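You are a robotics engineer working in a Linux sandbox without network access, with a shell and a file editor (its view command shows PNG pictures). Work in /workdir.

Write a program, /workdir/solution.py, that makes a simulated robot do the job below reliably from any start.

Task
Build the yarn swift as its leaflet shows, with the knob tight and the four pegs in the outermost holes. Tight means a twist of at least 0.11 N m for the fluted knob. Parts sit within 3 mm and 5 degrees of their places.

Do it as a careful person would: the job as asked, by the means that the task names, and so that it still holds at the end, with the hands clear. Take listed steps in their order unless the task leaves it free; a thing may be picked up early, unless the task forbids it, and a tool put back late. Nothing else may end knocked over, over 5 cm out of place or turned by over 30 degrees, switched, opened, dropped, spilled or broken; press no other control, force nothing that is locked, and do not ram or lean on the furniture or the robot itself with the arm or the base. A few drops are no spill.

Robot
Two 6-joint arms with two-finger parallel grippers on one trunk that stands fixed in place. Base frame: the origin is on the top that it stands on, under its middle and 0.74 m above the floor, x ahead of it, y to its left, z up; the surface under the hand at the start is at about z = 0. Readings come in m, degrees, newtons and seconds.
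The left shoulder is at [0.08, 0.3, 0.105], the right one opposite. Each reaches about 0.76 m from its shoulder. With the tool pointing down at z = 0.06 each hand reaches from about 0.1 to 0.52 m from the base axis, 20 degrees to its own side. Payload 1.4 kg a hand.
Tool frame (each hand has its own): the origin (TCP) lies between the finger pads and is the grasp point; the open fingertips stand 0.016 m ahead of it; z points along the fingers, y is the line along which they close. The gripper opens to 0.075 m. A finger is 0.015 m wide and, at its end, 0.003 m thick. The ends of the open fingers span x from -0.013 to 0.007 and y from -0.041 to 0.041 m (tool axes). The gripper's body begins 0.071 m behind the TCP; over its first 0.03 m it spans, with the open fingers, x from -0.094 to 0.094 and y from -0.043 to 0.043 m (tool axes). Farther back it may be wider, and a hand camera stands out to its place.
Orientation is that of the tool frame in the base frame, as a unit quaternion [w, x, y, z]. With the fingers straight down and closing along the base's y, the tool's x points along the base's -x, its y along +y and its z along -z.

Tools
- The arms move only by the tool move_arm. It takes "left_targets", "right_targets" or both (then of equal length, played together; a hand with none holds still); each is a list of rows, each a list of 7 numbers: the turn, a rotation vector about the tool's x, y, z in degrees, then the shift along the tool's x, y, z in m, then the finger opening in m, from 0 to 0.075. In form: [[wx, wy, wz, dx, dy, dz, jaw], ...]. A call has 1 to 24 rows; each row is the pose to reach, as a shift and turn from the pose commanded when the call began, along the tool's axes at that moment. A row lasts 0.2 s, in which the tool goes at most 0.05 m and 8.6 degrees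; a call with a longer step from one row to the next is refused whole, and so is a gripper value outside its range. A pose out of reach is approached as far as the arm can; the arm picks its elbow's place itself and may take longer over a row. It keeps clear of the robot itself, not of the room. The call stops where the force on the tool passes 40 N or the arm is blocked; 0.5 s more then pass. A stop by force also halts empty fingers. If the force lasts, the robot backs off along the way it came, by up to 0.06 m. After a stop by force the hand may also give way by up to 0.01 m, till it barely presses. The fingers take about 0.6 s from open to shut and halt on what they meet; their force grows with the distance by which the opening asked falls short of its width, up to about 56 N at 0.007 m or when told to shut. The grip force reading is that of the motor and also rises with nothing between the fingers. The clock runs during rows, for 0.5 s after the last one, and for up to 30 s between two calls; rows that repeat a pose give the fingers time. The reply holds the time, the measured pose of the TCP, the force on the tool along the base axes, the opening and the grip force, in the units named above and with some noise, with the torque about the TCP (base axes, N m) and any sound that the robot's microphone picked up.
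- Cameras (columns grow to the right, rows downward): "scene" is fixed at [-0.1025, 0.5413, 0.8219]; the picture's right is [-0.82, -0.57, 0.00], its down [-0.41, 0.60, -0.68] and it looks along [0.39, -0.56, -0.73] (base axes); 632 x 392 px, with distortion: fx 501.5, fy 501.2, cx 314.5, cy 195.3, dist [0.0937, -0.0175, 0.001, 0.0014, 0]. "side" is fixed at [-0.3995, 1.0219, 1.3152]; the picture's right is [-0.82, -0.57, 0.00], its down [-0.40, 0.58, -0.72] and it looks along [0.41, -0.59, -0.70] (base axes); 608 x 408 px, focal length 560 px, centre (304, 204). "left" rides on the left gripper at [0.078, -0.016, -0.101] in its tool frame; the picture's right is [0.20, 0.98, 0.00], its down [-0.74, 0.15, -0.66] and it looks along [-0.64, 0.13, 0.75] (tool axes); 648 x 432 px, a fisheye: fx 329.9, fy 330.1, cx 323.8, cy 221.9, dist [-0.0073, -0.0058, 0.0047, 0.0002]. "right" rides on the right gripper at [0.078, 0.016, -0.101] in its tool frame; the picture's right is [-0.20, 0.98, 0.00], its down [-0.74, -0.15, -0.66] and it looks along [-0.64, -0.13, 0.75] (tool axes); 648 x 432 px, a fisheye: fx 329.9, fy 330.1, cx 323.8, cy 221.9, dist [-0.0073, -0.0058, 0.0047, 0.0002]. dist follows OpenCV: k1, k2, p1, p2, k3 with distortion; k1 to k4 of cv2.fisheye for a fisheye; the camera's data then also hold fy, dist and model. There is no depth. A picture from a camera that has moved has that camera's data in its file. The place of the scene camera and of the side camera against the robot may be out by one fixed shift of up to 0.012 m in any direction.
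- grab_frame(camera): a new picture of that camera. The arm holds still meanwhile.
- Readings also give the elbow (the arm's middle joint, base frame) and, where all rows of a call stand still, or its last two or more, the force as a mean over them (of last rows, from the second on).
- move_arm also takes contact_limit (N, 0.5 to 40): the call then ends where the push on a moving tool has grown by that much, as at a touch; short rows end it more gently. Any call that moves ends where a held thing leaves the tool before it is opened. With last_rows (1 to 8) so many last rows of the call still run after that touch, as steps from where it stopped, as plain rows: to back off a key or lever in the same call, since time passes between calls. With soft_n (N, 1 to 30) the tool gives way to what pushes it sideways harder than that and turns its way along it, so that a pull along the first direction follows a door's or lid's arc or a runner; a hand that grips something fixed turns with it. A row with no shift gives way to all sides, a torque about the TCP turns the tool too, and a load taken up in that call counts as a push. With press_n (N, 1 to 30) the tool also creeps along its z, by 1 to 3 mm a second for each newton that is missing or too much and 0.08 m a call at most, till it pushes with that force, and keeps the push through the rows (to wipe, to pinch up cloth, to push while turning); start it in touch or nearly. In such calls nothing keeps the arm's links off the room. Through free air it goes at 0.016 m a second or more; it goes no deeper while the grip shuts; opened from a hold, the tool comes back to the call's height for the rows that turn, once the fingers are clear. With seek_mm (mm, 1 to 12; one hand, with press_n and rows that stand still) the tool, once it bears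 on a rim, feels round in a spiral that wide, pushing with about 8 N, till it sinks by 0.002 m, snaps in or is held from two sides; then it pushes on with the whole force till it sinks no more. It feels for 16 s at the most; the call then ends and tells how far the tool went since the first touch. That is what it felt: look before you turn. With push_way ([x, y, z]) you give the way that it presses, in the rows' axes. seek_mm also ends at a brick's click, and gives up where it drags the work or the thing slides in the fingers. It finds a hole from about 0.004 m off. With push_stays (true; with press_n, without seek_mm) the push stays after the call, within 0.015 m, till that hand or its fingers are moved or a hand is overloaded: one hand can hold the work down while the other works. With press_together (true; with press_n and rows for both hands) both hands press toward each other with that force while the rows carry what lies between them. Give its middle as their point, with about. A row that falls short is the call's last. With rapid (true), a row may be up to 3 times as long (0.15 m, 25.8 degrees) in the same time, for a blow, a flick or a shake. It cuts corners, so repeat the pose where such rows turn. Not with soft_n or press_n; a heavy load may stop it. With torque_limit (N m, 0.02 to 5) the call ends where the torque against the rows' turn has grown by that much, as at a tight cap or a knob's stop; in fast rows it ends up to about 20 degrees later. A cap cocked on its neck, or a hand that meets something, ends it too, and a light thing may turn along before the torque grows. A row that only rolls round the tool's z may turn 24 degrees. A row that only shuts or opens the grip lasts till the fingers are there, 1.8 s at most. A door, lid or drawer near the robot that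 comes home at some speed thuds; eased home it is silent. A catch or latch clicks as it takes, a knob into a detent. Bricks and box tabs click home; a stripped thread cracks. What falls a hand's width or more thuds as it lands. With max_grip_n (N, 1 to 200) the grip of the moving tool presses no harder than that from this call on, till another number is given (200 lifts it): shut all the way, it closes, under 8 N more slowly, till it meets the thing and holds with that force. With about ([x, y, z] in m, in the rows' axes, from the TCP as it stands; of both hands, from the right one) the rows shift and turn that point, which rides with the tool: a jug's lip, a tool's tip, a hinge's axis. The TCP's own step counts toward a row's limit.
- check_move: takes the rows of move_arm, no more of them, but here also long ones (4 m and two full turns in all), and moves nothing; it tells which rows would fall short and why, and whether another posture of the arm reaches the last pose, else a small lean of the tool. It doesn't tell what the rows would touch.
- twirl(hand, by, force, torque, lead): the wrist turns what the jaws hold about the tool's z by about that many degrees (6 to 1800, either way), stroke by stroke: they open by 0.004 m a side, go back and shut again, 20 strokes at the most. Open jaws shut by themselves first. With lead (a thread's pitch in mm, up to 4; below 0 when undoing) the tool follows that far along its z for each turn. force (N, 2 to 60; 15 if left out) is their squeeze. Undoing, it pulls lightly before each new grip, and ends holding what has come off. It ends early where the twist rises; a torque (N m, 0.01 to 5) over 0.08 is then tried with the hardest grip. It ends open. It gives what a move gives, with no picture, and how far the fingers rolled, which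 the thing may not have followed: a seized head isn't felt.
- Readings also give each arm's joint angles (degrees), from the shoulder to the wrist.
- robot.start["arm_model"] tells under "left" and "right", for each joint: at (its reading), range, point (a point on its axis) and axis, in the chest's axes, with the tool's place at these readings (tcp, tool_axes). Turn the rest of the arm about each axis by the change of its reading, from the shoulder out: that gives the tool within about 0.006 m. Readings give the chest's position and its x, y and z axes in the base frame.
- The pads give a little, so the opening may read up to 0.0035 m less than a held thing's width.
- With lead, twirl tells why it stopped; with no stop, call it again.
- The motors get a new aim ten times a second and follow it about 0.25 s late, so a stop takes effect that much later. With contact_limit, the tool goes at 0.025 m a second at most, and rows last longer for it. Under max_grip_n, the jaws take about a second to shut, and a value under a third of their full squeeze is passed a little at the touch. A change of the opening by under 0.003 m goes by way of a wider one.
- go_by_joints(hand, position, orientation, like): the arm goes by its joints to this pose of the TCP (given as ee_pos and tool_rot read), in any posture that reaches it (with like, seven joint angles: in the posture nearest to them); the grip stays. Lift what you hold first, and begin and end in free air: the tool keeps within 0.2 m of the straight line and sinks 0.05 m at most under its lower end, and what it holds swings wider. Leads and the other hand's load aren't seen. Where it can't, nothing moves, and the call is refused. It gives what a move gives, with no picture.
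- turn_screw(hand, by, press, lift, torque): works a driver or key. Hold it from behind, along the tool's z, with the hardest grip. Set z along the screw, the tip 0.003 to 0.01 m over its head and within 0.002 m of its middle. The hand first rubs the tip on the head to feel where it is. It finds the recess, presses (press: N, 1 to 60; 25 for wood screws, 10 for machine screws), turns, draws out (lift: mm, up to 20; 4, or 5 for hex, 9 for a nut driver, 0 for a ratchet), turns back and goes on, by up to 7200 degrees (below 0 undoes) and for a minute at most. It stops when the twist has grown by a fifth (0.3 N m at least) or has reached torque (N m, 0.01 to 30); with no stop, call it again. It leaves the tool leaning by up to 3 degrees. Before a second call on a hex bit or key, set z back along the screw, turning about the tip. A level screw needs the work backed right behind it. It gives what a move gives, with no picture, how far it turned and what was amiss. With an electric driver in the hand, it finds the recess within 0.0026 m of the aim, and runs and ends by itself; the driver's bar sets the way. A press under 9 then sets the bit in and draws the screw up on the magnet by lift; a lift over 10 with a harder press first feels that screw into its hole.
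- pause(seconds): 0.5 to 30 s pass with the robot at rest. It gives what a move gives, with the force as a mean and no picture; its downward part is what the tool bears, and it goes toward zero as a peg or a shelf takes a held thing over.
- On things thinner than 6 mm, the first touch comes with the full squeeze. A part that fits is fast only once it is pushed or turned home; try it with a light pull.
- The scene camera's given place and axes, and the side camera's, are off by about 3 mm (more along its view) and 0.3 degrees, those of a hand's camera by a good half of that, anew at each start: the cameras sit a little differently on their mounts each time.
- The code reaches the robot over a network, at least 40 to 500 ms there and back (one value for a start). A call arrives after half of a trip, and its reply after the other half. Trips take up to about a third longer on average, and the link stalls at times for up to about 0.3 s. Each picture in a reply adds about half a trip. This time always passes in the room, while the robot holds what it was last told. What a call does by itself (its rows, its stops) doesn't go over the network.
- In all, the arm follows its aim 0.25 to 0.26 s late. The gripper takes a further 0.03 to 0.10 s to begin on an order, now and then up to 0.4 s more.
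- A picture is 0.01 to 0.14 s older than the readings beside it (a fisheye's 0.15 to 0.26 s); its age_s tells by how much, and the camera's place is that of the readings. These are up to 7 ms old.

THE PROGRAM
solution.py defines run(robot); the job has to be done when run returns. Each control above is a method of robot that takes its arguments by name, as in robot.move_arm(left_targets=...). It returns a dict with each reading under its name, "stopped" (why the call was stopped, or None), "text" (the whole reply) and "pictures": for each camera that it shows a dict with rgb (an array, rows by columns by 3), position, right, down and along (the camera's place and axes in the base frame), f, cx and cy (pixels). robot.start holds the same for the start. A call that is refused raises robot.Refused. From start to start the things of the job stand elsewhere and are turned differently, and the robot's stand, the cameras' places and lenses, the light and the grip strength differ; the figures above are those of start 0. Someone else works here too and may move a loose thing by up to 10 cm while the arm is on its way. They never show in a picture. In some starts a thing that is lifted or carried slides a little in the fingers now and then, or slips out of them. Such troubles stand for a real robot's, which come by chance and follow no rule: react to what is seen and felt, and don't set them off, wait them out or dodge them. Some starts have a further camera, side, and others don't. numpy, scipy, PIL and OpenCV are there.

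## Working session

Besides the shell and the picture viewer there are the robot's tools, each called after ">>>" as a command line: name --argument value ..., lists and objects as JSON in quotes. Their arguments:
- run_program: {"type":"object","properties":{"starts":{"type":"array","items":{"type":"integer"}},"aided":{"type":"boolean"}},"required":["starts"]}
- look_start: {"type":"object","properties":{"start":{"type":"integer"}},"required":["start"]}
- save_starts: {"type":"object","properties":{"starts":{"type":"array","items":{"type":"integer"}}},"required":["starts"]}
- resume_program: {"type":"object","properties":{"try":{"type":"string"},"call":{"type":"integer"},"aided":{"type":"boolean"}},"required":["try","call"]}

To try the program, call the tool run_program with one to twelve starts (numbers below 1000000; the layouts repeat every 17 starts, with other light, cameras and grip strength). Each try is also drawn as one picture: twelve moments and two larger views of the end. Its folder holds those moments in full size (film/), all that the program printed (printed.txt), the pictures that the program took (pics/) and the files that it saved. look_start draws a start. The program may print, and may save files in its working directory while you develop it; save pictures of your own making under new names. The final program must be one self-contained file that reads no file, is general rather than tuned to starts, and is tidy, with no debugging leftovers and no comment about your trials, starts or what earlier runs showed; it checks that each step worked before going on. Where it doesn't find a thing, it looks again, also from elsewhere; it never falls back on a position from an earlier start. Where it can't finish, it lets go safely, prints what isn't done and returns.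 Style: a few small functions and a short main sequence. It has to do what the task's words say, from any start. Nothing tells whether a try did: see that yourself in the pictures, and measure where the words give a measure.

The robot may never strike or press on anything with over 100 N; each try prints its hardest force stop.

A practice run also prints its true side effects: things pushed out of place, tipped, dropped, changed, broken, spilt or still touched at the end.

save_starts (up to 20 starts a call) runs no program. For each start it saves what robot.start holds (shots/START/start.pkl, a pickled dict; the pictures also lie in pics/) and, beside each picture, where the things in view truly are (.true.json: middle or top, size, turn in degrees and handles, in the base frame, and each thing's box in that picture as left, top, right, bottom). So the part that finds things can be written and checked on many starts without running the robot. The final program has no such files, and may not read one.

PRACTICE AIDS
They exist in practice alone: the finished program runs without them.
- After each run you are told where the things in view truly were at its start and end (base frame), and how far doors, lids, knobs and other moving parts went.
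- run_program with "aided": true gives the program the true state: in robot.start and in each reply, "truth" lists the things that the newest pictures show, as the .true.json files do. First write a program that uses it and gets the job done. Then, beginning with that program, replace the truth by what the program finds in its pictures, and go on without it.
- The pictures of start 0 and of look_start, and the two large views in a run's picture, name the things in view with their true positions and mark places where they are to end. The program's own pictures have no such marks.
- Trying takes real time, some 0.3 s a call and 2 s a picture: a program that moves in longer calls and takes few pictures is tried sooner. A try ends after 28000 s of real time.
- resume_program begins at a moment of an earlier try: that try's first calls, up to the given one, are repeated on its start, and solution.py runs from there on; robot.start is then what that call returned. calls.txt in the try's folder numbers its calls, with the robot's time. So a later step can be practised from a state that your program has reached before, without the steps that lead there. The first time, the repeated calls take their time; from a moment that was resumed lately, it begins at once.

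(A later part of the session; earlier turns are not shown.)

```bash
cd /workdir/dev; cat src/50_plan.py
```

```text
# ---------------------------------------------------------------- free space and paths

FINGER_BALLS = np.array([[0, 1, 9, 6], [-3, 3, -2, 9], [-8, 6, -17, 13], [-8, 10, -38, 16],
                         [-30, 10, -36, 16], [-10, 12, -60, 18], [-42, 12, -58, 18]]) / 1000
HAND_BALLS = np.array([[x, y, -74, 24] for x in (-10, -44, -74) for y in (-22, 22)]
                      + [[-44, 0, -112, 40], [-44, 0, -160, 45], [35, 0, -112, 22]]) / 1000
LINK_BALLS = {1: np.array([[0, 0, z, 42] for z in (80, 140, 200, 264)]) / 1000,
              2: np.array([[x, 0, 60, 45] for x in (60, 120, 180, 245)]) / 1000,
              3: np.array([[40, 0, -20, 45], [66, 0, -74, 45]]) / 1000}
FIXTURES = [(shift(), drum(None, 0.052, 0, 0.045)), (shift(), drum(None, 0.03, 0, 1))] + [
    (shift(0.06, y), solid) for y in (0.3, -0.3)
    for solid in (Solid(None, 0.075, 0.2, 0, 0.02, 0.005), drum(None, 0.055, 0, 0.15))]
AMPLE = 0.025
METRES_PER_DEGREE = 0.002


def balls_of(part):
    """Balls that fill a part, as rows of centre and radius."""
    if part.kind == "peg":
        return np.array([[0, 0, z, 0.008] for z in np.linspace(0.008, 0.115, 7)])
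    length, width, height = part.solids[0].half
    if length > width:
        return np.array([[x, y, height, height] for x in np.linspace(-0.21, 0.21, 22) for y in (-0.007, 0.007)])
    return np.array([[x, y, 0.01, 0.01] for radius in np.arange(width - 0.01, 0, -0.03)
                     for x, y, _ in ring(radius, 4 + int(radius / 0.004))])


def moved(poses, balls):
    centres = apply(poses, balls[:, :3])
    return np.concatenate([centres, np.broadcast_to(balls[:, 3:], centres.shape[:-1] + (1,))], -1)


def robot_balls(arm, tools, jaw):
    """The balls of the hand and those of the other links, for these poses of the tool."""
    fingers = FINGER_BALLS + [0, jaw / 2, 0, 0]
    hand = np.vstack([fingers, fingers * [1, -1, 1, 1], HAND_BALLS, [*origin(arm.mount), 0.028]])
    links = link_poses(arm.readings_at(tools) + arm.errors())
    return moved(tools, hand), np.concatenate([moved(arm.base.pose @ links[k], balls)
                                               for k, balls in LINK_BALLS.items()], -2)


def gaps(these, those):
    """The least distance between two sets of balls."""
    squares = ((these[..., :, None, :3] - those[..., None, :, :3]) ** 2).sum(-1)
    return (np.sqrt(squares) - these[..., :, None, 3] - those[..., None, :, 3]).min((-1, -2))


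class Space:
    """What one arm has to keep clear of: all that rises above the floor, but for the skipped parts."""

    def __init__(self, world, arm, skip=(), floor=-1.0):
        self.arm, self.room, self.floor = arm, world.room, floor
        solids = FIXTURES + [(part.pose, solid) for part in world.known() for solid in part.solids
                             if not any(part.rides_on(other) for other in skip)]
        self.solids = []
        for pose, solid in solids:
            middle, half = apply(pose, [solid.middle])[0], abs(pose[:3, :3]) @ solid.half
            if middle[Z] + half[Z] > floor:
                self.solids.append((inv(pose), solid, middle - half, middle + half))
        other = next(other for other in world.arms if other is not arm)
        self.other = np.vstack(robot_balls(other, tool_at(other, other.park), 0.06))

    def clearance(self, balls):
        """The least distance of each set of balls from all obstacles, up to what is ample."""
        flat = balls.reshape(-1, 4)
        centres, radii = flat[:, :3], flat[:, 3]
        nearest = self.room.distance(centres) if self.room else np.ones(len(flat))
        if self.floor < 0:
            nearest = np.minimum(nearest, centres[:, Z])
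        reach, height = radii + AMPLE, centres[:, Z] - radii - AMPLE
        for seen, solid, low, high in self.solids:
            near = np.flatnonzero(height < high[Z])
            near = near[(abs(centres[near, :2] - (low + high)[:2] / 2) < (high - low)[:2] / 2 + reach[near, None]).all(1)]
            nearest[near] = np.minimum(nearest[near], solid.distance(apply(seen, centres[near])))
        low, high = self.other[:, :3].min(0) - 0.045, self.other[:, :3].max(0) + 0.045
        near = np.flatnonzero(((centres > low - reach[:, None]) & (centres < high + reach[:, None])).all(1))
        nearest[near] = np.minimum(nearest[near], gaps(flat[near, None] * [1, 1, 1, 0], self.other))
        return np.minimum((nearest - radii).reshape(balls.shape[:-1]).min(-1), AMPLE)

    def margin(self, tools, jaw, load=None):
        """How far these tool poses are from a joint's limit or from touching something.
        The load is given as balls."""
        joints = self.arm.readings_at(tools)
        spare = np.nan_to_num(np.minimum(joints - JOINT_LOW, JOINT_HIGH - joints).min(-1), nan=-60)
        margin = (spare - 1) * METRES_PER_DEGREE
        reached = spare > -5
        hand, links = robot_balls(self.arm, tools[reached], jaw)
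        own = gaps(hand[:, -1:], links[:, :3])
        if load is not None:
            load = np.broadcast_to(load, tools.shape[:-2] + load.shape[-2:])[reached]
            hand, own = np.concatenate([hand, load], 1), np.minimum(own, gaps(load, links[:, :4]))
        free = np.minimum(self.clearance(np.concatenate([hand, links[:, 2:]], 1)), own)
        margin[reached] = np.minimum(margin[reached], free)
        return margin


def posture_of(arm, tool):
    """Bearing, distance and height of the tool from the shoulder, and its heading, tilt and lean."""
    x, y, _ = origin(tool) - origin(arm.stand)
    heading, pitch, lean = Rotation.from_matrix((tool @ DOWN)[:3, :3]).as_euler("ZYX", degrees=True)
    bearing = angle_of(y, x)
    return np.array([bearing, np.hypot(x, y), origin(tool)[Z], wrap(heading - bearing), -pitch, lean])


def tool_at(arm, postures):
    bearing, distance, height, heading, tilt, lean = np.moveaxis(np.asarray(postures, float), -1, 0)
    return (shift(*origin(arm.stand)[:2]) @ turn(Z, bearing) @ shift(distance, 0, height)
            @ turn(Z, heading) @ turn(Y, -tilt) @ turn(X, lean) @ DOWN)


POSTURE_METRES = np.array([0.006, 1, 1, 0.003, 0.003, 0.003])


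def between(corners, count):
    """Postures along the straight pieces from corner to corner."""
    share = np.arange(1, count + 1)[:, None] / count
    pieces = corners[..., :-1, None, :] * (1 - share) + corners[..., 1:, None, :] * share
    return pieces.reshape(corners.shape[:-2] + (-1, 6))


def plan_path(space, start, goal, jaw, load=None):
    """The corners of a free path: straight, or else by two points that a random search improves."""
    arm, random = space.arm, np.random.default_rng(0)
    ends = np.array([posture_of(arm, start), posture_of(arm, goal)])

    def margin(postures):
        tools = tool_at(arm, postures)
        return space.margin(tools, jaw, None if load is None else moved(tools, load))

    at_ends = margin(ends)

    def spare(corners, wanted):
        """The margin along a path, less what is wanted; near a cramped end less is wanted."""
        path = between(corners, 40)
        from_ends = norm((path[:, None] - ends) * POSTURE_METRES, axis=2)
        needed = np.minimum((at_ends - 0.002 + 0.1 * from_ends).min(1), wanted)
        return (margin(path) - needed).min()

    if spare(ends, 0.02) >= 0:
        return ends[1:]
    for attempt in range(4):
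        mean = between(ends, 3)[:2] * [1, 0.8, 1, 1, 1, 1] + [0, 0, 0.03, 0, 0, 0]
        scatter = np.tile([20, 0.08, 0.05, 30, 8, 3], (2, 1)) * (1 + attempt / 2)
        elite = mean[None]
        for generation in range(14):
            vias = np.vstack([elite, random.normal(mean, scatter, (100 if generation else 300, 2, 6))])
            vias[..., 1:3] = np.clip(vias[..., 1:3], (0.1, 0.03), (0.56, 0.3))
            vias[..., 4:] = np.clip(vias[..., 4:], (-10, -15), (35, 15))
            corners = np.insert(vias, [0, 2], ends, axis=1)
            lengths = norm(np.diff(corners, axis=1) * POSTURE_METRES, axis=2)
            lack = 1 - np.minimum(margin(between(corners, 10)) / AMPLE, 1)
            cost = (lengths.sum(1) + (lengths.repeat(10, 1) * lack ** 2).sum(1) + 2 * lack[:, :-1].max(1) ** 2)
            order = np.argsort(cost)[:12]
            elite = vias[order]
            mean, scatter = elite.mean(0), 0.4 * scatter + 0.7 * elite.std(0)
            wanted = 0.02 if generation < 6 else 0.012 if generation < 13 else 0.008 - 0.001 * attempt
            if generation > 1 and spare(corners[order[0]], wanted) >= 0:
                return corners[order[0], 1:]
    raise Trouble(f"the {arm.name} arm finds no free path")


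# ---------------------------------------------------------------- grips and routes

class Handling:
    """How a kind of part is held: the grips on it, best first, and the turns that leave it the same."""

    def __init__(self, width, height, opening, lift, offsets=(0.0,), tilts=(10, 20, 0, 30), step=15):
        self.width, self.opening, self.lift = width, opening, lift
        self.grips = np.array([shift(x, 0, height) @ turn(Y, -tilt) @ DOWN for x in offsets for tilt in tilts])
        self.dislike = 0.001 * np.add.outer(2 * np.arange(len(offsets)), np.arange(len(tilts))).ravel()
        self.turns = turn(Z, np.arange(0, 360, step))


BAR = Handling(0.0337, 0.018, 0.06, 0.05, (0.032, -0.034, -0.048), (10, 0, 20, -10, 30, -20), 180)
HANDLING = {"lower arm": BAR, "upper arm": BAR,
            "foot": Handling(0.01, 0.074, 0.04, 0.04),
            "spacer": Handling(0.0476, 0.018, 0.074, 0.05),
            "washer": Handling(0.0372, 0.0175, 0.064, 0.05),
            "knob": Handling(0.034, 0.02, 0.062, 0.05),
            "peg": Handling(0.0208, 0.115, 0.042, 0.035, tilts=(20, 15, 25, 10, 30))}
STACK = {"spacer": 0.026, "lower arm": 0.048, "upper arm": 0.048, "washer": 0.068, "knob": 0.085}
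FEASIBLE, ROOMY = 0.003, 0.02


class Seat:
    """A place for a part: its pose in a parent, and how high it hovers on the way in and out."""

    def __init__(self, parent, offset, rise):
        self.parent, self.offset, self.rise, self.retreat = parent, offset, rise, max(rise, 0.032)

    @property
    def pose(self):
        return self.parent.pose @ self.offset


def seat_of(part):
    return Seat(part.parent, part.offset, HANDLING[part.kind].lift)


def bolt_seat(world, part, heading=0.0):
    """The place of a part on the bolt. The upper arm lies across the lower one."""
    height = STACK[part.kind]
    if part is world.upper:
        return Seat(world.lower, turn(Z, 90), BOLT_TOP + 0.012 - height)
    return Seat(world.foot, shift(z=height) @ turn(Z, heading - heading_of(world.foot.pose)),
                BOLT_TOP + 0.012 - height)


def hole_seats(world, places):
    return [Seat(bar, shift(x, 0, 0.005), 0.027) for bar in (world.lower, world.upper) for x in places]


def rate(world, arm, part, seats, loaded, grips):
    """Margins for taking a part from seats or, if loaded, for putting it there; by seat, grip and turn."""
    handling, bulky = HANDLING[part.kind], part.kind != "peg"
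    poses = np.array([seat.pose for seat in seats])[:, None, None] @ handling.turns
    skip = [part, world.foot] if bulky and seats[0].parent.rides_on(world.foot) else [part]
    space, margin = Space(world, arm, skip, floor=origin(poses)[..., Z].min() + 0.003), ROOMY
    for rise in (seats[0].retreat, 0):
        tools = shift(z=rise) @ poses @ grips[:, None]
        load = moved(shift(z=rise) @ poses, balls_of(part)) if loaded and bulky else None
        margin = np.minimum(margin, space.margin(tools, handling.opening, load))
    return margin - 0.001 * (np.nan_to_num(arm.readings_at(tools)[..., 5]) / 90) ** 2


def rate_both(world, part, seats, loaded):
    """The margins with the best turn, by arm, seat and grip."""
    grips = HANDLING[part.kind].grips
    return np.array([rate(world, arm, part, seats, loaded, grips).max(2) for arm in world.arms])


def route_margin(world, part, seat):
    """The margin for bringing a part to a seat; a way with a stop in between is never roomy."""
    taking, putting = rate_both(world, part, [seat_of(part)], False), rate_both(world, part, [seat], True)
    return max(np.minimum(taking, putting).max(), min(taking.max(), putting.max(), 2 * FEASIBLE))


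def stopovers(world, part):
    """Free places where a part can be put down on the way, to be taken anew or by the other hand."""
    if part.kind == "peg":
        seats = hole_seats(world, BAR_HOLES[2:])
        seats += [Seat(world.block, shift(x, 0, 0.009), 0.027) for x in BLOCK_HOLES]
        return [seat for seat in seats
                if all(norm(origin(seat.pose) - origin(peg.pose)) > 0.02 for peg in world.pegs if peg is not part)]
    yaws = np.arange(0, 180, 15) if HANDLING[part.kind] is BAR else [0]
    poses = (shift(*np.mgrid[0.2:0.45:0.04, -0.4:0.41:0.04])[:, :, None] @ turn(Z, yaws)).reshape(-1, 4, 4)
    clear = Space(world, world.arms[0], [part], floor=0.003).clearance(moved(poses, balls_of(part)))
    poses = np.random.default_rng(0).permutation(poses[clear >= min(ROOMY, clear.max())])[:80]
    return [Seat(world.table, pose, HANDLING[part.kind].lift) for pose in poses]


def plan_move(world, part, goals, whim):
    """The next move of a part, as arm, grip, seat and turn there: to a goal, or else to a stopover.
    After a failure some whim makes for another choice."""
    handling, random = HANDLING[part.kind], np.random.default_rng(int(1e4 * whim))
    arms, grips, dislike = [arm for arm in world.arms if part.parent is arm.tool], inv(part.offset)[None], 0
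    taking, least = np.full((1, 1, 1, 1), ROOMY), 0 if arms else FEASIBLE
    if not arms:
        arms, grips, dislike = world.arms, handling.grips, handling.dislike[:, None]
        taking = np.array([rate(world, arm, part, [seat_of(part)], False, grips) for arm in arms])

    def best(seats, onward):
        putting = np.array([rate(world, arm, part, seats, True, grips) for arm in arms])
        margin = np.minimum(np.minimum(putting, taking.max(3, keepdims=True)), np.reshape(onward, (-1, 1, 1)))
        score = np.where(margin >= least, margin + 0.1 * putting - dislike, -1)
        a, s, g, t = np.unravel_index(np.argmax(score + whim * random.random(score.shape)), score.shape)
        if score[a, s, g, t] > -1:
            return arms[a], handling.turns[np.argmax(taking[a, 0, g])] @ grips[g], seats[s], handling.turns[t]

    move = best(goals, ROOMY) if goals else None
    if not move and (stops := stopovers(world, part)):
        onward = ROOMY
        if goals:
            putting = rate_both(world, part, goals, True).max(1, keepdims=True)
            onward = np.minimum(rate_both(world, part, stops, False), putting).max((0, 2))
        move = best(stops, onward)
    if not move:
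        raise Trouble(f"no hand can bring the {part.kind} to its place")
    return move


def unease(margins):
    return (1 - np.minimum(margins, ROOMY) / ROOMY) ** 3


def site_unease(world, site):
    """How cramped the steps that follow are, if the foot stands so that the lower arm has this pose."""
    saved, margins = world.belief.save(), []
    if norm(origin(site) - origin(world.foot.pose)) > 0.01:
        margins.append(route_margin(world, world.foot, Seat(world.table, site, HANDLING["foot"].lift)))
    world.foot.offset = site
    for part in (world.lower, world.upper, world.washer, world.knob):
        seat = bolt_seat(world, part, heading_of(site))
        margins.append(route_margin(world, part, seat))
        part.parent, part.offset = seat.parent, seat.offset
    putting = rate_both(world, world.pegs[0], hole_seats(world, BAR_HOLES[:2]), True)
    taking = np.hstack([rate_both(world, peg, [seat_of(peg)], False) for peg in world.pegs])
    direct = np.sort(np.minimum(taking[:, :, None], putting[:, None]).max((0, 3)), axis=0)[-2]
    margins += list(np.maximum(direct, np.minimum(putting.max((0, 2)), 2 * FEASIBLE)))
    world.belief.restore(saved)
    world.margins = margins
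    return unease(np.array(margins)).sum()


def choose_site(world):
    """Where the foot should stand and how the lower arm should point, so that the cross fits in and all
    can be reached. The foot stays where it is if that leaves enough room."""
    steps, headings = np.mgrid[-10:11, -10:11].reshape(2, -1).T * 0.015, np.arange(0, 180, 5)
    sites = shift(*(origin(world.foot.pose)[:2] + steps).T)[:, None] @ turn(Z, headings)
    cross = np.vstack(moved(shift(z=0.048) @ turn(Z, [0, 90]), balls_of(world.lower)))[::3]
    balls = moved(sites[:, :18], np.vstack([cross, balls_of(world.foot)[:21]]))
    room = Space(world, world.arms[0], [world.foot], floor=0.003).clearance(balls)
    for part in (world.washer, world.knob):
        room = np.minimum(room, norm(balls[..., :2] - origin(part.pose)[:2], axis=-1).min(-1) - 0.025)
    points = apply(sites[:, :18], [[0, 0, 0], [0.2, 0, 0], [-0.2, 0, 0], [0, 0.2, 0], [0, -0.2, 0]])
    reach = np.min([norm(points[..., :2] - origin(arm.stand)[:2], axis=-1) for arm in world.arms], 0)
    way = norm(steps, axis=1)
    cost = 0.15 * (way > 0) + 2 * way + 0.1 * (way > 0.046)
    guess = unease(room) + unease([0.45, 0.505, 0.505, 0.505, 0.505] - reach).sum(-1)
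    guess, best = np.tile(guess + cost[:, None], 2), (np.inf, None)
    for _ in range(60):
        k, h = np.unravel_index(np.argmin(guess), guess.shape)
        if best[0] < guess[k, h] + 0.05:
            break
        best = min(best, (site_unease(world, sites[k, h]) + cost[k], sites[k, h]), key=lambda pair: pair[0])
        guess[np.ix_(norm(steps - steps[k], axis=1) < 0.025, abs(wrap(2 * (headings - headings[h]))) < 15)] += 0.05
        guess[k, h] = np.inf
    world.debug = best[0], _
    return best[1]


def choose_park(world, arm):
    """A posture out of the way, as far to the arm's own side as there is room."""
    postures = np.array([[arm.side * bearing, 0.17, 0.2, 0, 30, 0] for bearing in range(-30, 61, 5)])
    margins = Space(world, arm).margin(tool_at(arm, postures), 0.06)
    return postures[np.argmax(np.minimum(margins, ROOMY) + 1e-5 * np.arange(len(margins)))]
```

```bash
cd /workdir/dev; cat src/60_motion.py src/70_job.py; cat hook.py build.py
```

```text
# ---------------------------------------------------------------- moving an arm

class Hand:
    """Moves one arm. Goals are true poses of the tool; the commands make up for its errors and its lag."""

    def __init__(self, robot, world, arm):
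        self.robot, self.world, self.arm = robot, world, arm
        self.command, self.bias = arm.joints, np.zeros(6)
        self.jaw = self.width = 0.075
        self.table_tone, self.parked = None, False

    @property
    def pose(self):
        return self.arm.tool.pose

    @property
    def load(self):
        return next((part for part in self.world.parts if part.parent is self.arm.tool), None)

    def send(self, joints, **options):
        """One call with a row for each set of joint angles. Gives the reason if it ended early."""
        steps = inv(link_poses(self.command)[-1]) @ link_poses(joints)[-1]
        rows = [[*np.roll(to_twist(step), 3).tolist(), self.jaw] for step in steps]
        reply = self.robot.move_arm(**{self.arm.name + "_targets": rows}, **options)
        self.arm.note(self.arm.read_tool(reply))
        self.width, self.parked = reply[self.arm.name + "_gripper_width"], False
        stopped = reply["stopped"] or next((key for key in reply if "out of reach" in key), None)
        self.command = self.arm.joints if stopped else joints[-1]
        return stopped

    def follow(self, tools, pace=1.0, **options):
        """Goes through poses that lie close together. Gives the reason if it ended early."""
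        aims = self.arm.readings_at(tools) + self.bias
        if np.isnan(aims).any():
            raise Trouble(f"a pose is out of the {self.arm.name} arm's reach")
        joints = np.vstack([self.command, np.clip(aims, JOINT_LOW - 1, JOINT_HIGH + 1)])
        poses = link_poses(joints)[-1]
        steps = np.array([to_twist(step) for step in inv(poses[:-1]) @ poses[1:]])
        effort = np.maximum(norm(steps[:, :3], axis=1) / 0.035, norm(steps[:, 3:], axis=1) / 7) / pace
        gone = np.r_[0, np.cumsum(effort + 1e-9)]
        stops = np.r_[np.linspace(0, gone[-1], int(gone[-1]) + 2)[1:], gone[-1], gone[-1]]
        rows = np.stack([np.interp(stops, gone, angles) for angles in joints.T], 1)
        for call in np.array_split(rows, (len(rows) + 23) // 24):
            if stopped := self.send(call, **options):
                return stopped

    def pass_by(self, postures, pace=1.0):
        corners = np.vstack([posture_of(self.arm, self.pose), postures])
        if stopped := self.follow(tool_at(self.arm, between(corners, 20)), pace):
            raise Trouble(f"the {self.arm.name} arm was stopped: {stopped}")

    def glide(self, goal, pace=0.4):
        self.pass_by(posture_of(self.arm, goal), pace)

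    def settle(self, goal, tolerance=0.001, tip=(0, 0, 0)):
        """Goes straight to a pose and works off the lag till the tip, a point that rides with the tool, is there."""
        for _ in range(5):
            self.glide(goal)
            if norm(apply(self.pose, [tip]) - apply(goal, [tip])) < tolerance:
                break
            self.bias = np.clip(self.bias + 0.8 * (self.arm.readings_at(goal) - self.arm.joints), -3, 3)

    def travel(self, goal, jaw=None):
        """Goes to a pose by a free path."""
        part, load = self.load, None
        if part is None:
            self.jaw, self.bias = self.jaw if jaw is None else jaw, np.zeros(6)
        else:
            load = moved(part.offset, balls_of(part))
        space = Space(self.world, self.arm, [part] if part else [])
        self.pass_by(plan_path(space, self.pose, goal, self.width if part else self.jaw, load), 0.6 if part else 1)

    def park(self):
        if not self.parked:
            self.arm.park = choose_park(self.world, self.arm)
            self.travel(tool_at(self.arm, self.arm.park))
            self.parked = True

    def set_jaw(self, jaw):
        self.jaw = jaw
        self.send(np.tile(self.command, (3, 1)))

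    def snap(self):
        picture = self.robot.grab_frame(camera=self.arm.name)["pictures"][self.arm.name]
        view = View(self.arm, picture, self.width, self.table_tone)
        self.table_tone = view.table
        self.arm.note(view.read_tool)
        return view

    def sees(self, *parts):
        """Takes in a picture, and tells whether these parts are about where they were thought to be."""
        self.view = self.snap()
        traces = digest(self.world.belief, self.view, self.world.known(), self.world.known())
        return not set(parts) & set(doubtful(traces, 0.45))


# ---------------------------------------------------------------- looking for the parts

HOME = np.array([0, 0.17, 0.21, 0, 20, 0])
SURVEY = np.array([[-5, 0.17, 0.21, -15, 20, 0], [-30, 0.17, 0.168, 15, 3, 0], [-55, 0.17, 0.21, 15, 20, 0],
                   [-80, 0.17, 0.168, -15, 3, 0], [0, 0.17, 0.168, 15, 3, 0], [0, 0.17, 0.21, 45, 20, 0]])


def mirrored(arm, postures):
    return postures * [arm.side, 1, 1, arm.side, 1, arm.side]


def survey(world, hands):
    """Draws both hands up and in, looks over the table with each, and finds the parts and the walls."""
    for hand in hands:
        bearing, distance = posture_of(hand.arm, hand.pose)[:2]
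        hand.jaw = 0.0
        hand.pass_by([[bearing, distance - 0.04, 0.19, 0, 20, 0], HOME + [bearing, 0, 0, 0, 0, 0], HOME])
    views = []
    for hand in hands:
        for posture in mirrored(hand.arm, SURVEY):
            hand.pass_by(posture)
            views.append(hand.snap())
        hand.pass_by(HOME)
    missing = [part for part in world.parts[:7] if not world.find(part, views)]
    for part in missing:
        world.map_room(views)
        search(world, hands, part, views, origin(world.foot.pose))
    world.tell_arms_apart(views)
    world.map_room(views)


def ready(hands, arm):
    """The hand of this arm, after the other one has made way."""
    for hand in hands:
        if hand.arm is not arm:
            hand.park()
    return next(hand for hand in hands if hand.arm is arm)


def search(world, hands, part, views, place):
    """Takes further pictures, first of this place and then all around, till the part is found."""
    near_first = sorted(hands, key=lambda hand: norm(origin(hand.arm.stand) - place))
    for arm in [hand.arm for hand in hands if hand.load] or [hand.arm for hand in near_first]:
        bearing, distance = posture_of(arm, shift(*place))[:2]
        near = [[bearing + aside, np.clip(distance - 0.1, 0.17, 0.36), 0.17, 0, 12, 0] for aside in (0, 25, -25)]
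        around = [[bearing, 0.25, 0.2, 0, 20, 0] for bearing in (0, -35, 35, -70, 70)]
        for tool in tool_at(arm, near + around):
            hand = ready(hands, arm)
            if Space(world, arm, [hand.load] if hand.load else []).margin(tool[None], hand.width)[0] > 0.01:
                hand.travel(tool)
                hand.sees()
                views.append(hand.view)
                if world.find(part, views):
                    return
    raise Trouble(f"the {part.kind} is not to be found")


# ---------------------------------------------------------------- taking and putting

SLIP = spread(1, 1, 0.7, 1, 1.5, 1)


def support_of(world, part):
    """The thing on the table that a part lies in or on, or else the part itself."""
    return part if part.parent is world.table else support_of(world, part.parent)


def expect_play(world, part):
    """Allows for what a thing on the table and the cross on the foot may have moved since the last look."""
    base = support_of(world, part)
    base.loosen(spread(2, 2, 0, 0, 0, 1))
    if base is world.foot and world.lower.parent is world.foot:
        world.lower.loosen(spread(0.2, 0.2, 0.1, 0.5, 0.5, 2))


def watch(world, hands, hand, part):
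    """Looks at a part that should lie still. If it is gone, finds it anew and gives up the step."""
    base = support_of(world, part)
    expect_play(world, part)
    if not hand.sees(base):
        views, place = [hand.view], origin(base.pose)
        if not world.find(base, views):
            search(world, hands, base, views, place)
        if len(views) > 1 or norm(origin(base.pose) - place) > 0.005:
            raise Trouble(f"the {base.kind} has been moved")


def pick(world, hands, hand, part, grip):
    handling = HANDLING[part.kind]
    hand.travel(shift(z=handling.lift) @ part.pose @ grip, handling.opening)
    for height in (0.025, 0):
        watch(world, hands, hand, part)
        hand.settle(shift(z=height) @ part.pose @ grip, 0.001 + height / 20)
    hand.set_jaw(0.0)
    if abs(hand.width + 0.001 - handling.width) > 0.003:
        raise Trouble(f"the grip on the {part.kind} is {1000 * hand.width:.0f} mm wide")
    raised = shift(z=handling.lift) @ part.pose @ grip
    part.attach(hand.arm.tool)
    part.jostle(SLIP)
    hand.settle(raised, 0.003)
    inspect_grip(hand)


def inspect_grip(hand):
    """Sees how the part lies in the fingers."""
    part = hand.load
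    for slip in (0.5, 5):
        if abs(hand.width + 0.001 - HANDLING[part.kind].width) > 0.004:
            break
        part.jostle(slip * SLIP)
        if hand.sees(part):
            return
    raise Trouble(f"the {part.kind} does not lie well in the hand")


def put(world, hands, hand, part, seat, spin):
    def tool(height):
        return shift(z=height) @ seat.pose @ spin @ inv(part.offset)

    def height():
        return origin(inv(seat.pose) @ part.pose)[Z]

    hand.travel(tool(seat.rise))
    entry = seat.rise - 0.012
    if seat.parent is not world.table:
        for above in (0.012, 0.004):
            part.jostle(SLIP)
            watch(world, hands, hand, seat.parent)
            hand.settle(tool(entry + above), 0.0005 + above / 20, origin(part.offset))
        inspect_grip(hand)
        hand.settle(tool(entry + 0.004), 0.0005, origin(part.offset))
    for aim in (max(entry - 0.008, 0), -PRESS.get(part.kind, 0.003)):
        hand.glide(tool(aim), 0.2)
        if height() > max(aim, 0) + 0.005:
            hand.glide(tool(seat.rise))
            raise Trouble(f"the {part.kind} does not go down")
    hand.glide(tool(0))
    raised = shift(z=seat.retreat) @ tool(0)
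    hand.set_jaw(HANDLING[part.kind].opening)
    part.attach(seat.parent)
    hand.glide(raised)
    check_seat(world, hand, part, seat, spin)


PRESS = {"upper arm": 0.009}


def check_seat(world, hand, part, seat, spin):
    """Sees that a part which was let go sits in its place."""
    on_table = seat.parent is world.table
    part.reset(seat.parent, seat.offset @ spin, world.LYING if on_table else spread(0.5, 0.5, 3, 1.5, 1.5, 3))
    seen = hand.sees(part)
    miss = to_twist(inv(seat.offset @ spin) @ part.offset)
    if not seen or abs(miss[Z]) > 0.003 or norm(miss[3:5]) > 4.5:
        raise Trouble(f"the {part.kind} does not sit in its place")
    if not on_table:
        world.belief.observe(part, seat.parent, seat.offset @ spin, spread(0.3, 0.3, 0.3, 0.5, 0.5))


def recover(world, hands, hand, part):
    """After a failed step: an empty hand opens and rises, and a part that was dropped is looked for."""
    if hand.load is part and hand.width > HANDLING[part.kind].width - 0.005:
        return
    dropped, place = hand.load is part, origin(part.pose)
    if dropped:
        part.reset(None, np.eye(4), spread())
    hand.set_jaw(HANDLING[part.kind].opening)
    if origin(hand.pose)[Z] < 0.065:
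        hand.glide(shift(z=0.07 - origin(hand.pose)[Z]) @ hand.pose)
    if dropped:
        search(world, hands, part, [], place)


def bring(world, hands, part, goals):
    """Takes a part to one of these seats, by way of a stopover if need be."""
    failures = 0
    for _ in range(14):
        arm, grip, seat, spin = plan_move(world, part, goals, 0.002 * failures)
        hand = ready(hands, arm)
        try:
            if hand.load is not part:
                pick(world, hands, hand, part, grip)
            else:
                put(world, hands, hand, part, seat, spin)
                if seat in goals:
                    return
        except Trouble as trouble:
            print(f"{trouble}; trying again")
            failures += 1
            recover(world, hands, hand, part)
    raise Trouble(f"the {part.kind} could not be put in its place")


# ---------------------------------------------------------------- the steps of the leaflet

def lay_lower_arm(world, hands):
    site = choose_site(world)
    if norm(origin(site) - origin(world.foot.pose)) > 0.01:
        bring(world, hands, world.foot, [Seat(world.table, site, HANDLING["foot"].lift)])
    bring(world, hands, world.lower, [bolt_seat(world, world.lower, heading_of(site))])


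def stack(world, hands, part):
    bring(world, hands, part, [bolt_seat(world, part)])


def plan_stroke(world):
    """The arm, the grip and the headings of the longest roomy stroke that turns the knob clockwise."""
    headings, best = np.arange(360, -360, -5), (0,)
    for arm in world.arms:
        space = Space(world, arm, [world.foot], floor=0.07)
        for tilt in (5, 10, 0, 15, 20, 25):
            grip = shift(z=0.1) @ turn(Y, -tilt) @ DOWN
            tools = shift(*origin(world.foot.pose)) @ turn(Z, headings) @ grip
            margins = np.minimum(space.margin(tools, 0.06), space.margin(shift(z=0.03) @ tools, 0.06))
            for degrees in (180, 120, 60):
                windows = np.lib.stride_tricks.sliding_window_view(margins, degrees // 5 + 1).min(1)
                score = min(windows.max(), 0.012) * (1 + degrees / 180)
                if score > best[0]:
                    best = score, arm, grip, headings[np.argmax(windows):][:degrees // 5 + 1]
    if best[0] < FEASIBLE:
        raise Trouble("no hand can turn the knob")
    return best[1:]


def tighten_knob(world, hands):
    """Turns the knob down stroke by stroke, till the soft wrist lags by what a firm twist takes."""
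    arm, grip, headings = plan_stroke(world)
    hand, knob = ready(hands, arm), world.knob

    def stroke(headings):
        return shift(*origin(knob.pose)[:2]) @ turn(Z, headings) @ grip

    hand.travel(shift(z=0.03) @ stroke(headings[0]), 0.058)
    for _ in range(3600 // (headings[0] - headings[-1])):
        watch(world, hands, hand, knob)
        hand.settle(stroke(headings[0]))
        hand.set_jaw(0.0)
        if abs(hand.width - 0.0345) > 0.004:
            raise Trouble("the knob is not in the hand")
        begin = heading_of(hand.pose @ inv(grip))
        stopped = hand.follow(stroke(headings), 0.6, torque_limit=0.2)
        reached = headings[0] - (headings[0] + 10 - heading_of(hand.pose @ inv(grip))) % 360 + 10
        if stopped:
            hand.follow(stroke([reached - 5]), 0.3)
        twist = (hand.command - hand.bias - arm.joints)[5] / WRIST_GIVE
        hand.set_jaw(0.058)
        turned = -((begin + 10 - heading_of(hand.pose @ inv(grip))) % 360 - 10)
        knob.offset = knob.offset @ turn(Z, turned) @ shift(z=0.00125 * turned / 360)
        knob.loosen(spread(0.1, 0.1, 0.5, 0, 0, 10))
        if abs(twist) > 0.3:
            hand.glide(shift(z=0.03) @ hand.pose)
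            return
        hand.follow(stroke(headings[headings > reached][::-1]))
    raise Trouble("the knob does not get tight")


WRIST_GIVE = 5.7  # degrees for each N m


def set_pegs(world, hands):
    """Fills the outermost holes, sharing out the pegs so that the moves are roomy."""
    holes, pegs = hole_seats(world, BAR_HOLES[:2]), list(world.pegs)
    while pegs:
        taking = np.hstack([rate_both(world, peg, [seat_of(peg)], False) for peg in pegs])
        putting = rate_both(world, pegs[0], holes, True)
        direct = np.minimum(taking[:, :, None], putting[:, None]).max((0, 3))
        rows, columns = linear_sum_assignment(unease(np.maximum(direct, 0)))
        k = np.argmax(direct[rows, columns])
        bring(world, hands, pegs.pop(rows[k]), [holes.pop(columns[k])])


def let_go(world, hands):
    """Puts down what a hand still holds and takes both hands away."""
    for hand in hands:
        try:
            if part := hand.load:
                put(world, hands, hand, part, *plan_move(world, part, [], 0)[2:])
            hand.park()
        except Trouble as trouble:
            print(f"The {hand.arm.name} hand is not clear: {trouble}.")


def run(robot):
    world = World(robot.start)
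    hands = [Hand(robot, world, arm) for arm in world.arms]
    steps = {"finding the parts": lambda: survey(world, hands),
             "the spacer": lambda: stack(world, hands, world.spacer),
             "the lower arm": lambda: lay_lower_arm(world, hands),
             "the upper arm": lambda: stack(world, hands, world.upper),
             "the washer": lambda: stack(world, hands, world.washer),
             "the knob": lambda: stack(world, hands, world.knob),
             "tightening the knob": lambda: tighten_knob(world, hands),
             "the pegs": lambda: set_pegs(world, hands)}
    try:
        for name in list(steps):
            steps[name]()
            del steps[name]
        print("The yarn swift is built.")
    except (Trouble, robot.Refused) as trouble:
        print(f"Stopped, because {trouble}. Not done: {', '.join(steps)}.")
    let_go(world, hands)


# ================================================================ development hook
import pickle as _pickle, time as _time, traceback as _tb, inspect as _inspect
_KIND={'swift foot':'foot','thick spacer':'spacer','nylon washer':'washer','lower swift arm':'lower arm','upper swift arm':'upper arm','swift peg':'peg','fluted knob':'knob','peg block':'block'}
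_MID={'foot':0.045,'spacer':0.011,'washer':0.004,'lower arm':0.01,'upper arm':0.01,'peg':0.0627,'knob':0.013,'block':0.012}
class _Rec:
    def __init__(s,robot):
        s.robot,s.start,s.Refused,s.log,s.n,s.last,s.truth=robot,robot.start,robot.Refused,[],0,robot.start,None
        s.f=open('trace.txt','w')
    def _do(s,name,kw):
        r=getattr(s.robot,name)(**kw); s.n+=1
        s.log.append((name,kw,{k:({c:{a:b for a,b in p.items() if a!='rgb'} for c,p in v.items()} if k=='pictures' else v) for k,v in r.items()}))
        if name=='move_arm': s.last=r
        else: s.truth=r.get('truth')
        return r
    def move_arm(s,**kw): return s._do('move_arm',kw)
    def grab_frame(s,**kw): return s._do('grab_frame',kw)
    def say(s,*a): print('%3d %5.0f'%(s.n,s.last['time_s']),*a,file=s.f,flush=True)
_v=lambda x,k=1000,f='%.1f':'['+' '.join(f%(k*a) for a in np.ravel(x))+']'
def _where(): return '>'.join([f.function for f in _inspect.stack(0)[2:9] if f.function in('survey','search','watch','pick','put','inspect_grip','check_seat','recover','tighten_knob','park','travel','settle','set_jaw')][::-1])
_send,_sees,_digest,_run,_pick,_put,_find=Hand.send,Hand.sees,digest,run,pick,put,World.find
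def _send2(h,joints,**o):
    r=_send(h,joints,**o); R=h.robot; n=h.arm.name; L=R.last
    extra=[l for l in L['text'].split('\n') if any(w in l for w in ('leant','sound','heard','reach','thud','click','crack'))]
    R.say(n[0],_where(),len(joints),'tcp',_v(origin(h.pose)),'lag',_v(joints[-1]-h.arm.joints,1),'miss',_v(origin(link_poses(h.arm.joints)[-1])-origin(link_poses(joints[-1]-h.bias)[-1])),'w %.1f'%(1000*h.width),*(['tq',_v(L[n+'_wrist_torque'],1,'%.2f')] if 'tighten' in _where() else []),r or '',*extra)
    return r
def _digest2(*a):
    global _T
    _T=_digest(*a); return _T
def _errors(h,parts):
    out=[]
    for p in parts:
        c=apply(p.pose,[[0,0,_MID[p.kind]]])[0]; T=[t for t in h.robot.truth or [] if _KIND.get(t['name'])==p.kind]
        if T:
            t=min(T,key=lambda t:norm(c-t['centre'])); out.append('%s err %s tilt %.1f/%s'%(p.kind,_v(c-t['centre']),np.degrees(np.arccos(min(1,p.pose[2,2]))),t.get('tilt'))+(' yaw %.1f'%(wrap(2*(heading_of(p.pose)-t['yaw']))/2) if 'arm' in p.kind else ''))
    return out
def _sees2(h,*parts):
    r=_sees(h,*parts); W=h.world
    sh=' '.join('%s%s%d/%d'%(p.kind[:3],'*' if p is h.load else '',100*share(of_part(_T,p)),support(of_part(_T,p))[1]) for p in W.parts if of_part(_T,p))
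    h.robot.say('  LOOK',_where(),'ok' if r else 'NOT SEEN',sh,*_errors(h,list(dict.fromkeys(list(parts)+([h.load] if h.load else [])+([W.lower] if W.lower.parent is W.foot and W.foot in parts else [])))))
    return r
def _pick2(world,hands,hand,part,grip):
    hand.robot.say('=== PICK',part.kind,hand.arm.name,_v(origin(part.pose)),'posture',_v(posture_of(hand.arm,part.pose@grip),1,'%.2f')); return _pick(world,hands,hand,part,grip)
def _put2(world,hands,hand,part,seat,spin):
    hand.robot.say('=== PUT',part.kind,hand.arm.name,_v(origin(seat.pose)),'posture',_v(posture_of(hand.arm,seat.pose@spin@inv(part.offset)),1,'%.2f')); return _put(world,hands,hand,part,seat,spin)
def _find2(W,part,views):
    r=_find(W,part,views); _R.say('  FIND',part.kind,r,len(views),_v(W.debug,1,'%.2f'),_v(origin(part.pose))); return r
Hand.send,Hand.sees,digest,pick,put,World.find=_send2,_sees2,_digest2,_pick2,_put2,_find2
def run(robot):
    global _R
    _R=_Rec(robot); t0=_time.time()
    try: _run(_R)
    except Exception: print(_tb.format_exc()[-900:])
    st={k:({c:dict(p) for c,p in v.items()} if k=='pictures' else v) for k,v in robot.start.items()}
    _pickle.dump((st,_R.log),open('log.pkl','wb'))
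    print('calls',_R.n,'sim %.0f'%_R.last['time_s'],'real %.0f'%(_time.time()-t0))
import glob,sys
src=''.join(open(f).read() for f in sorted(glob.glob('/workdir/dev/src/*.py')))
open('/workdir/dev/sol.py','w').write(src)
if len(sys.argv)>1:
    extra=''.join(open('/workdir/dev/'+f).read() for f in sys.argv[1:] if f!='clean')
    open('/workdir/solution.py','w').write(src+extra)
print(len(src.split('\n')),'lines')
```

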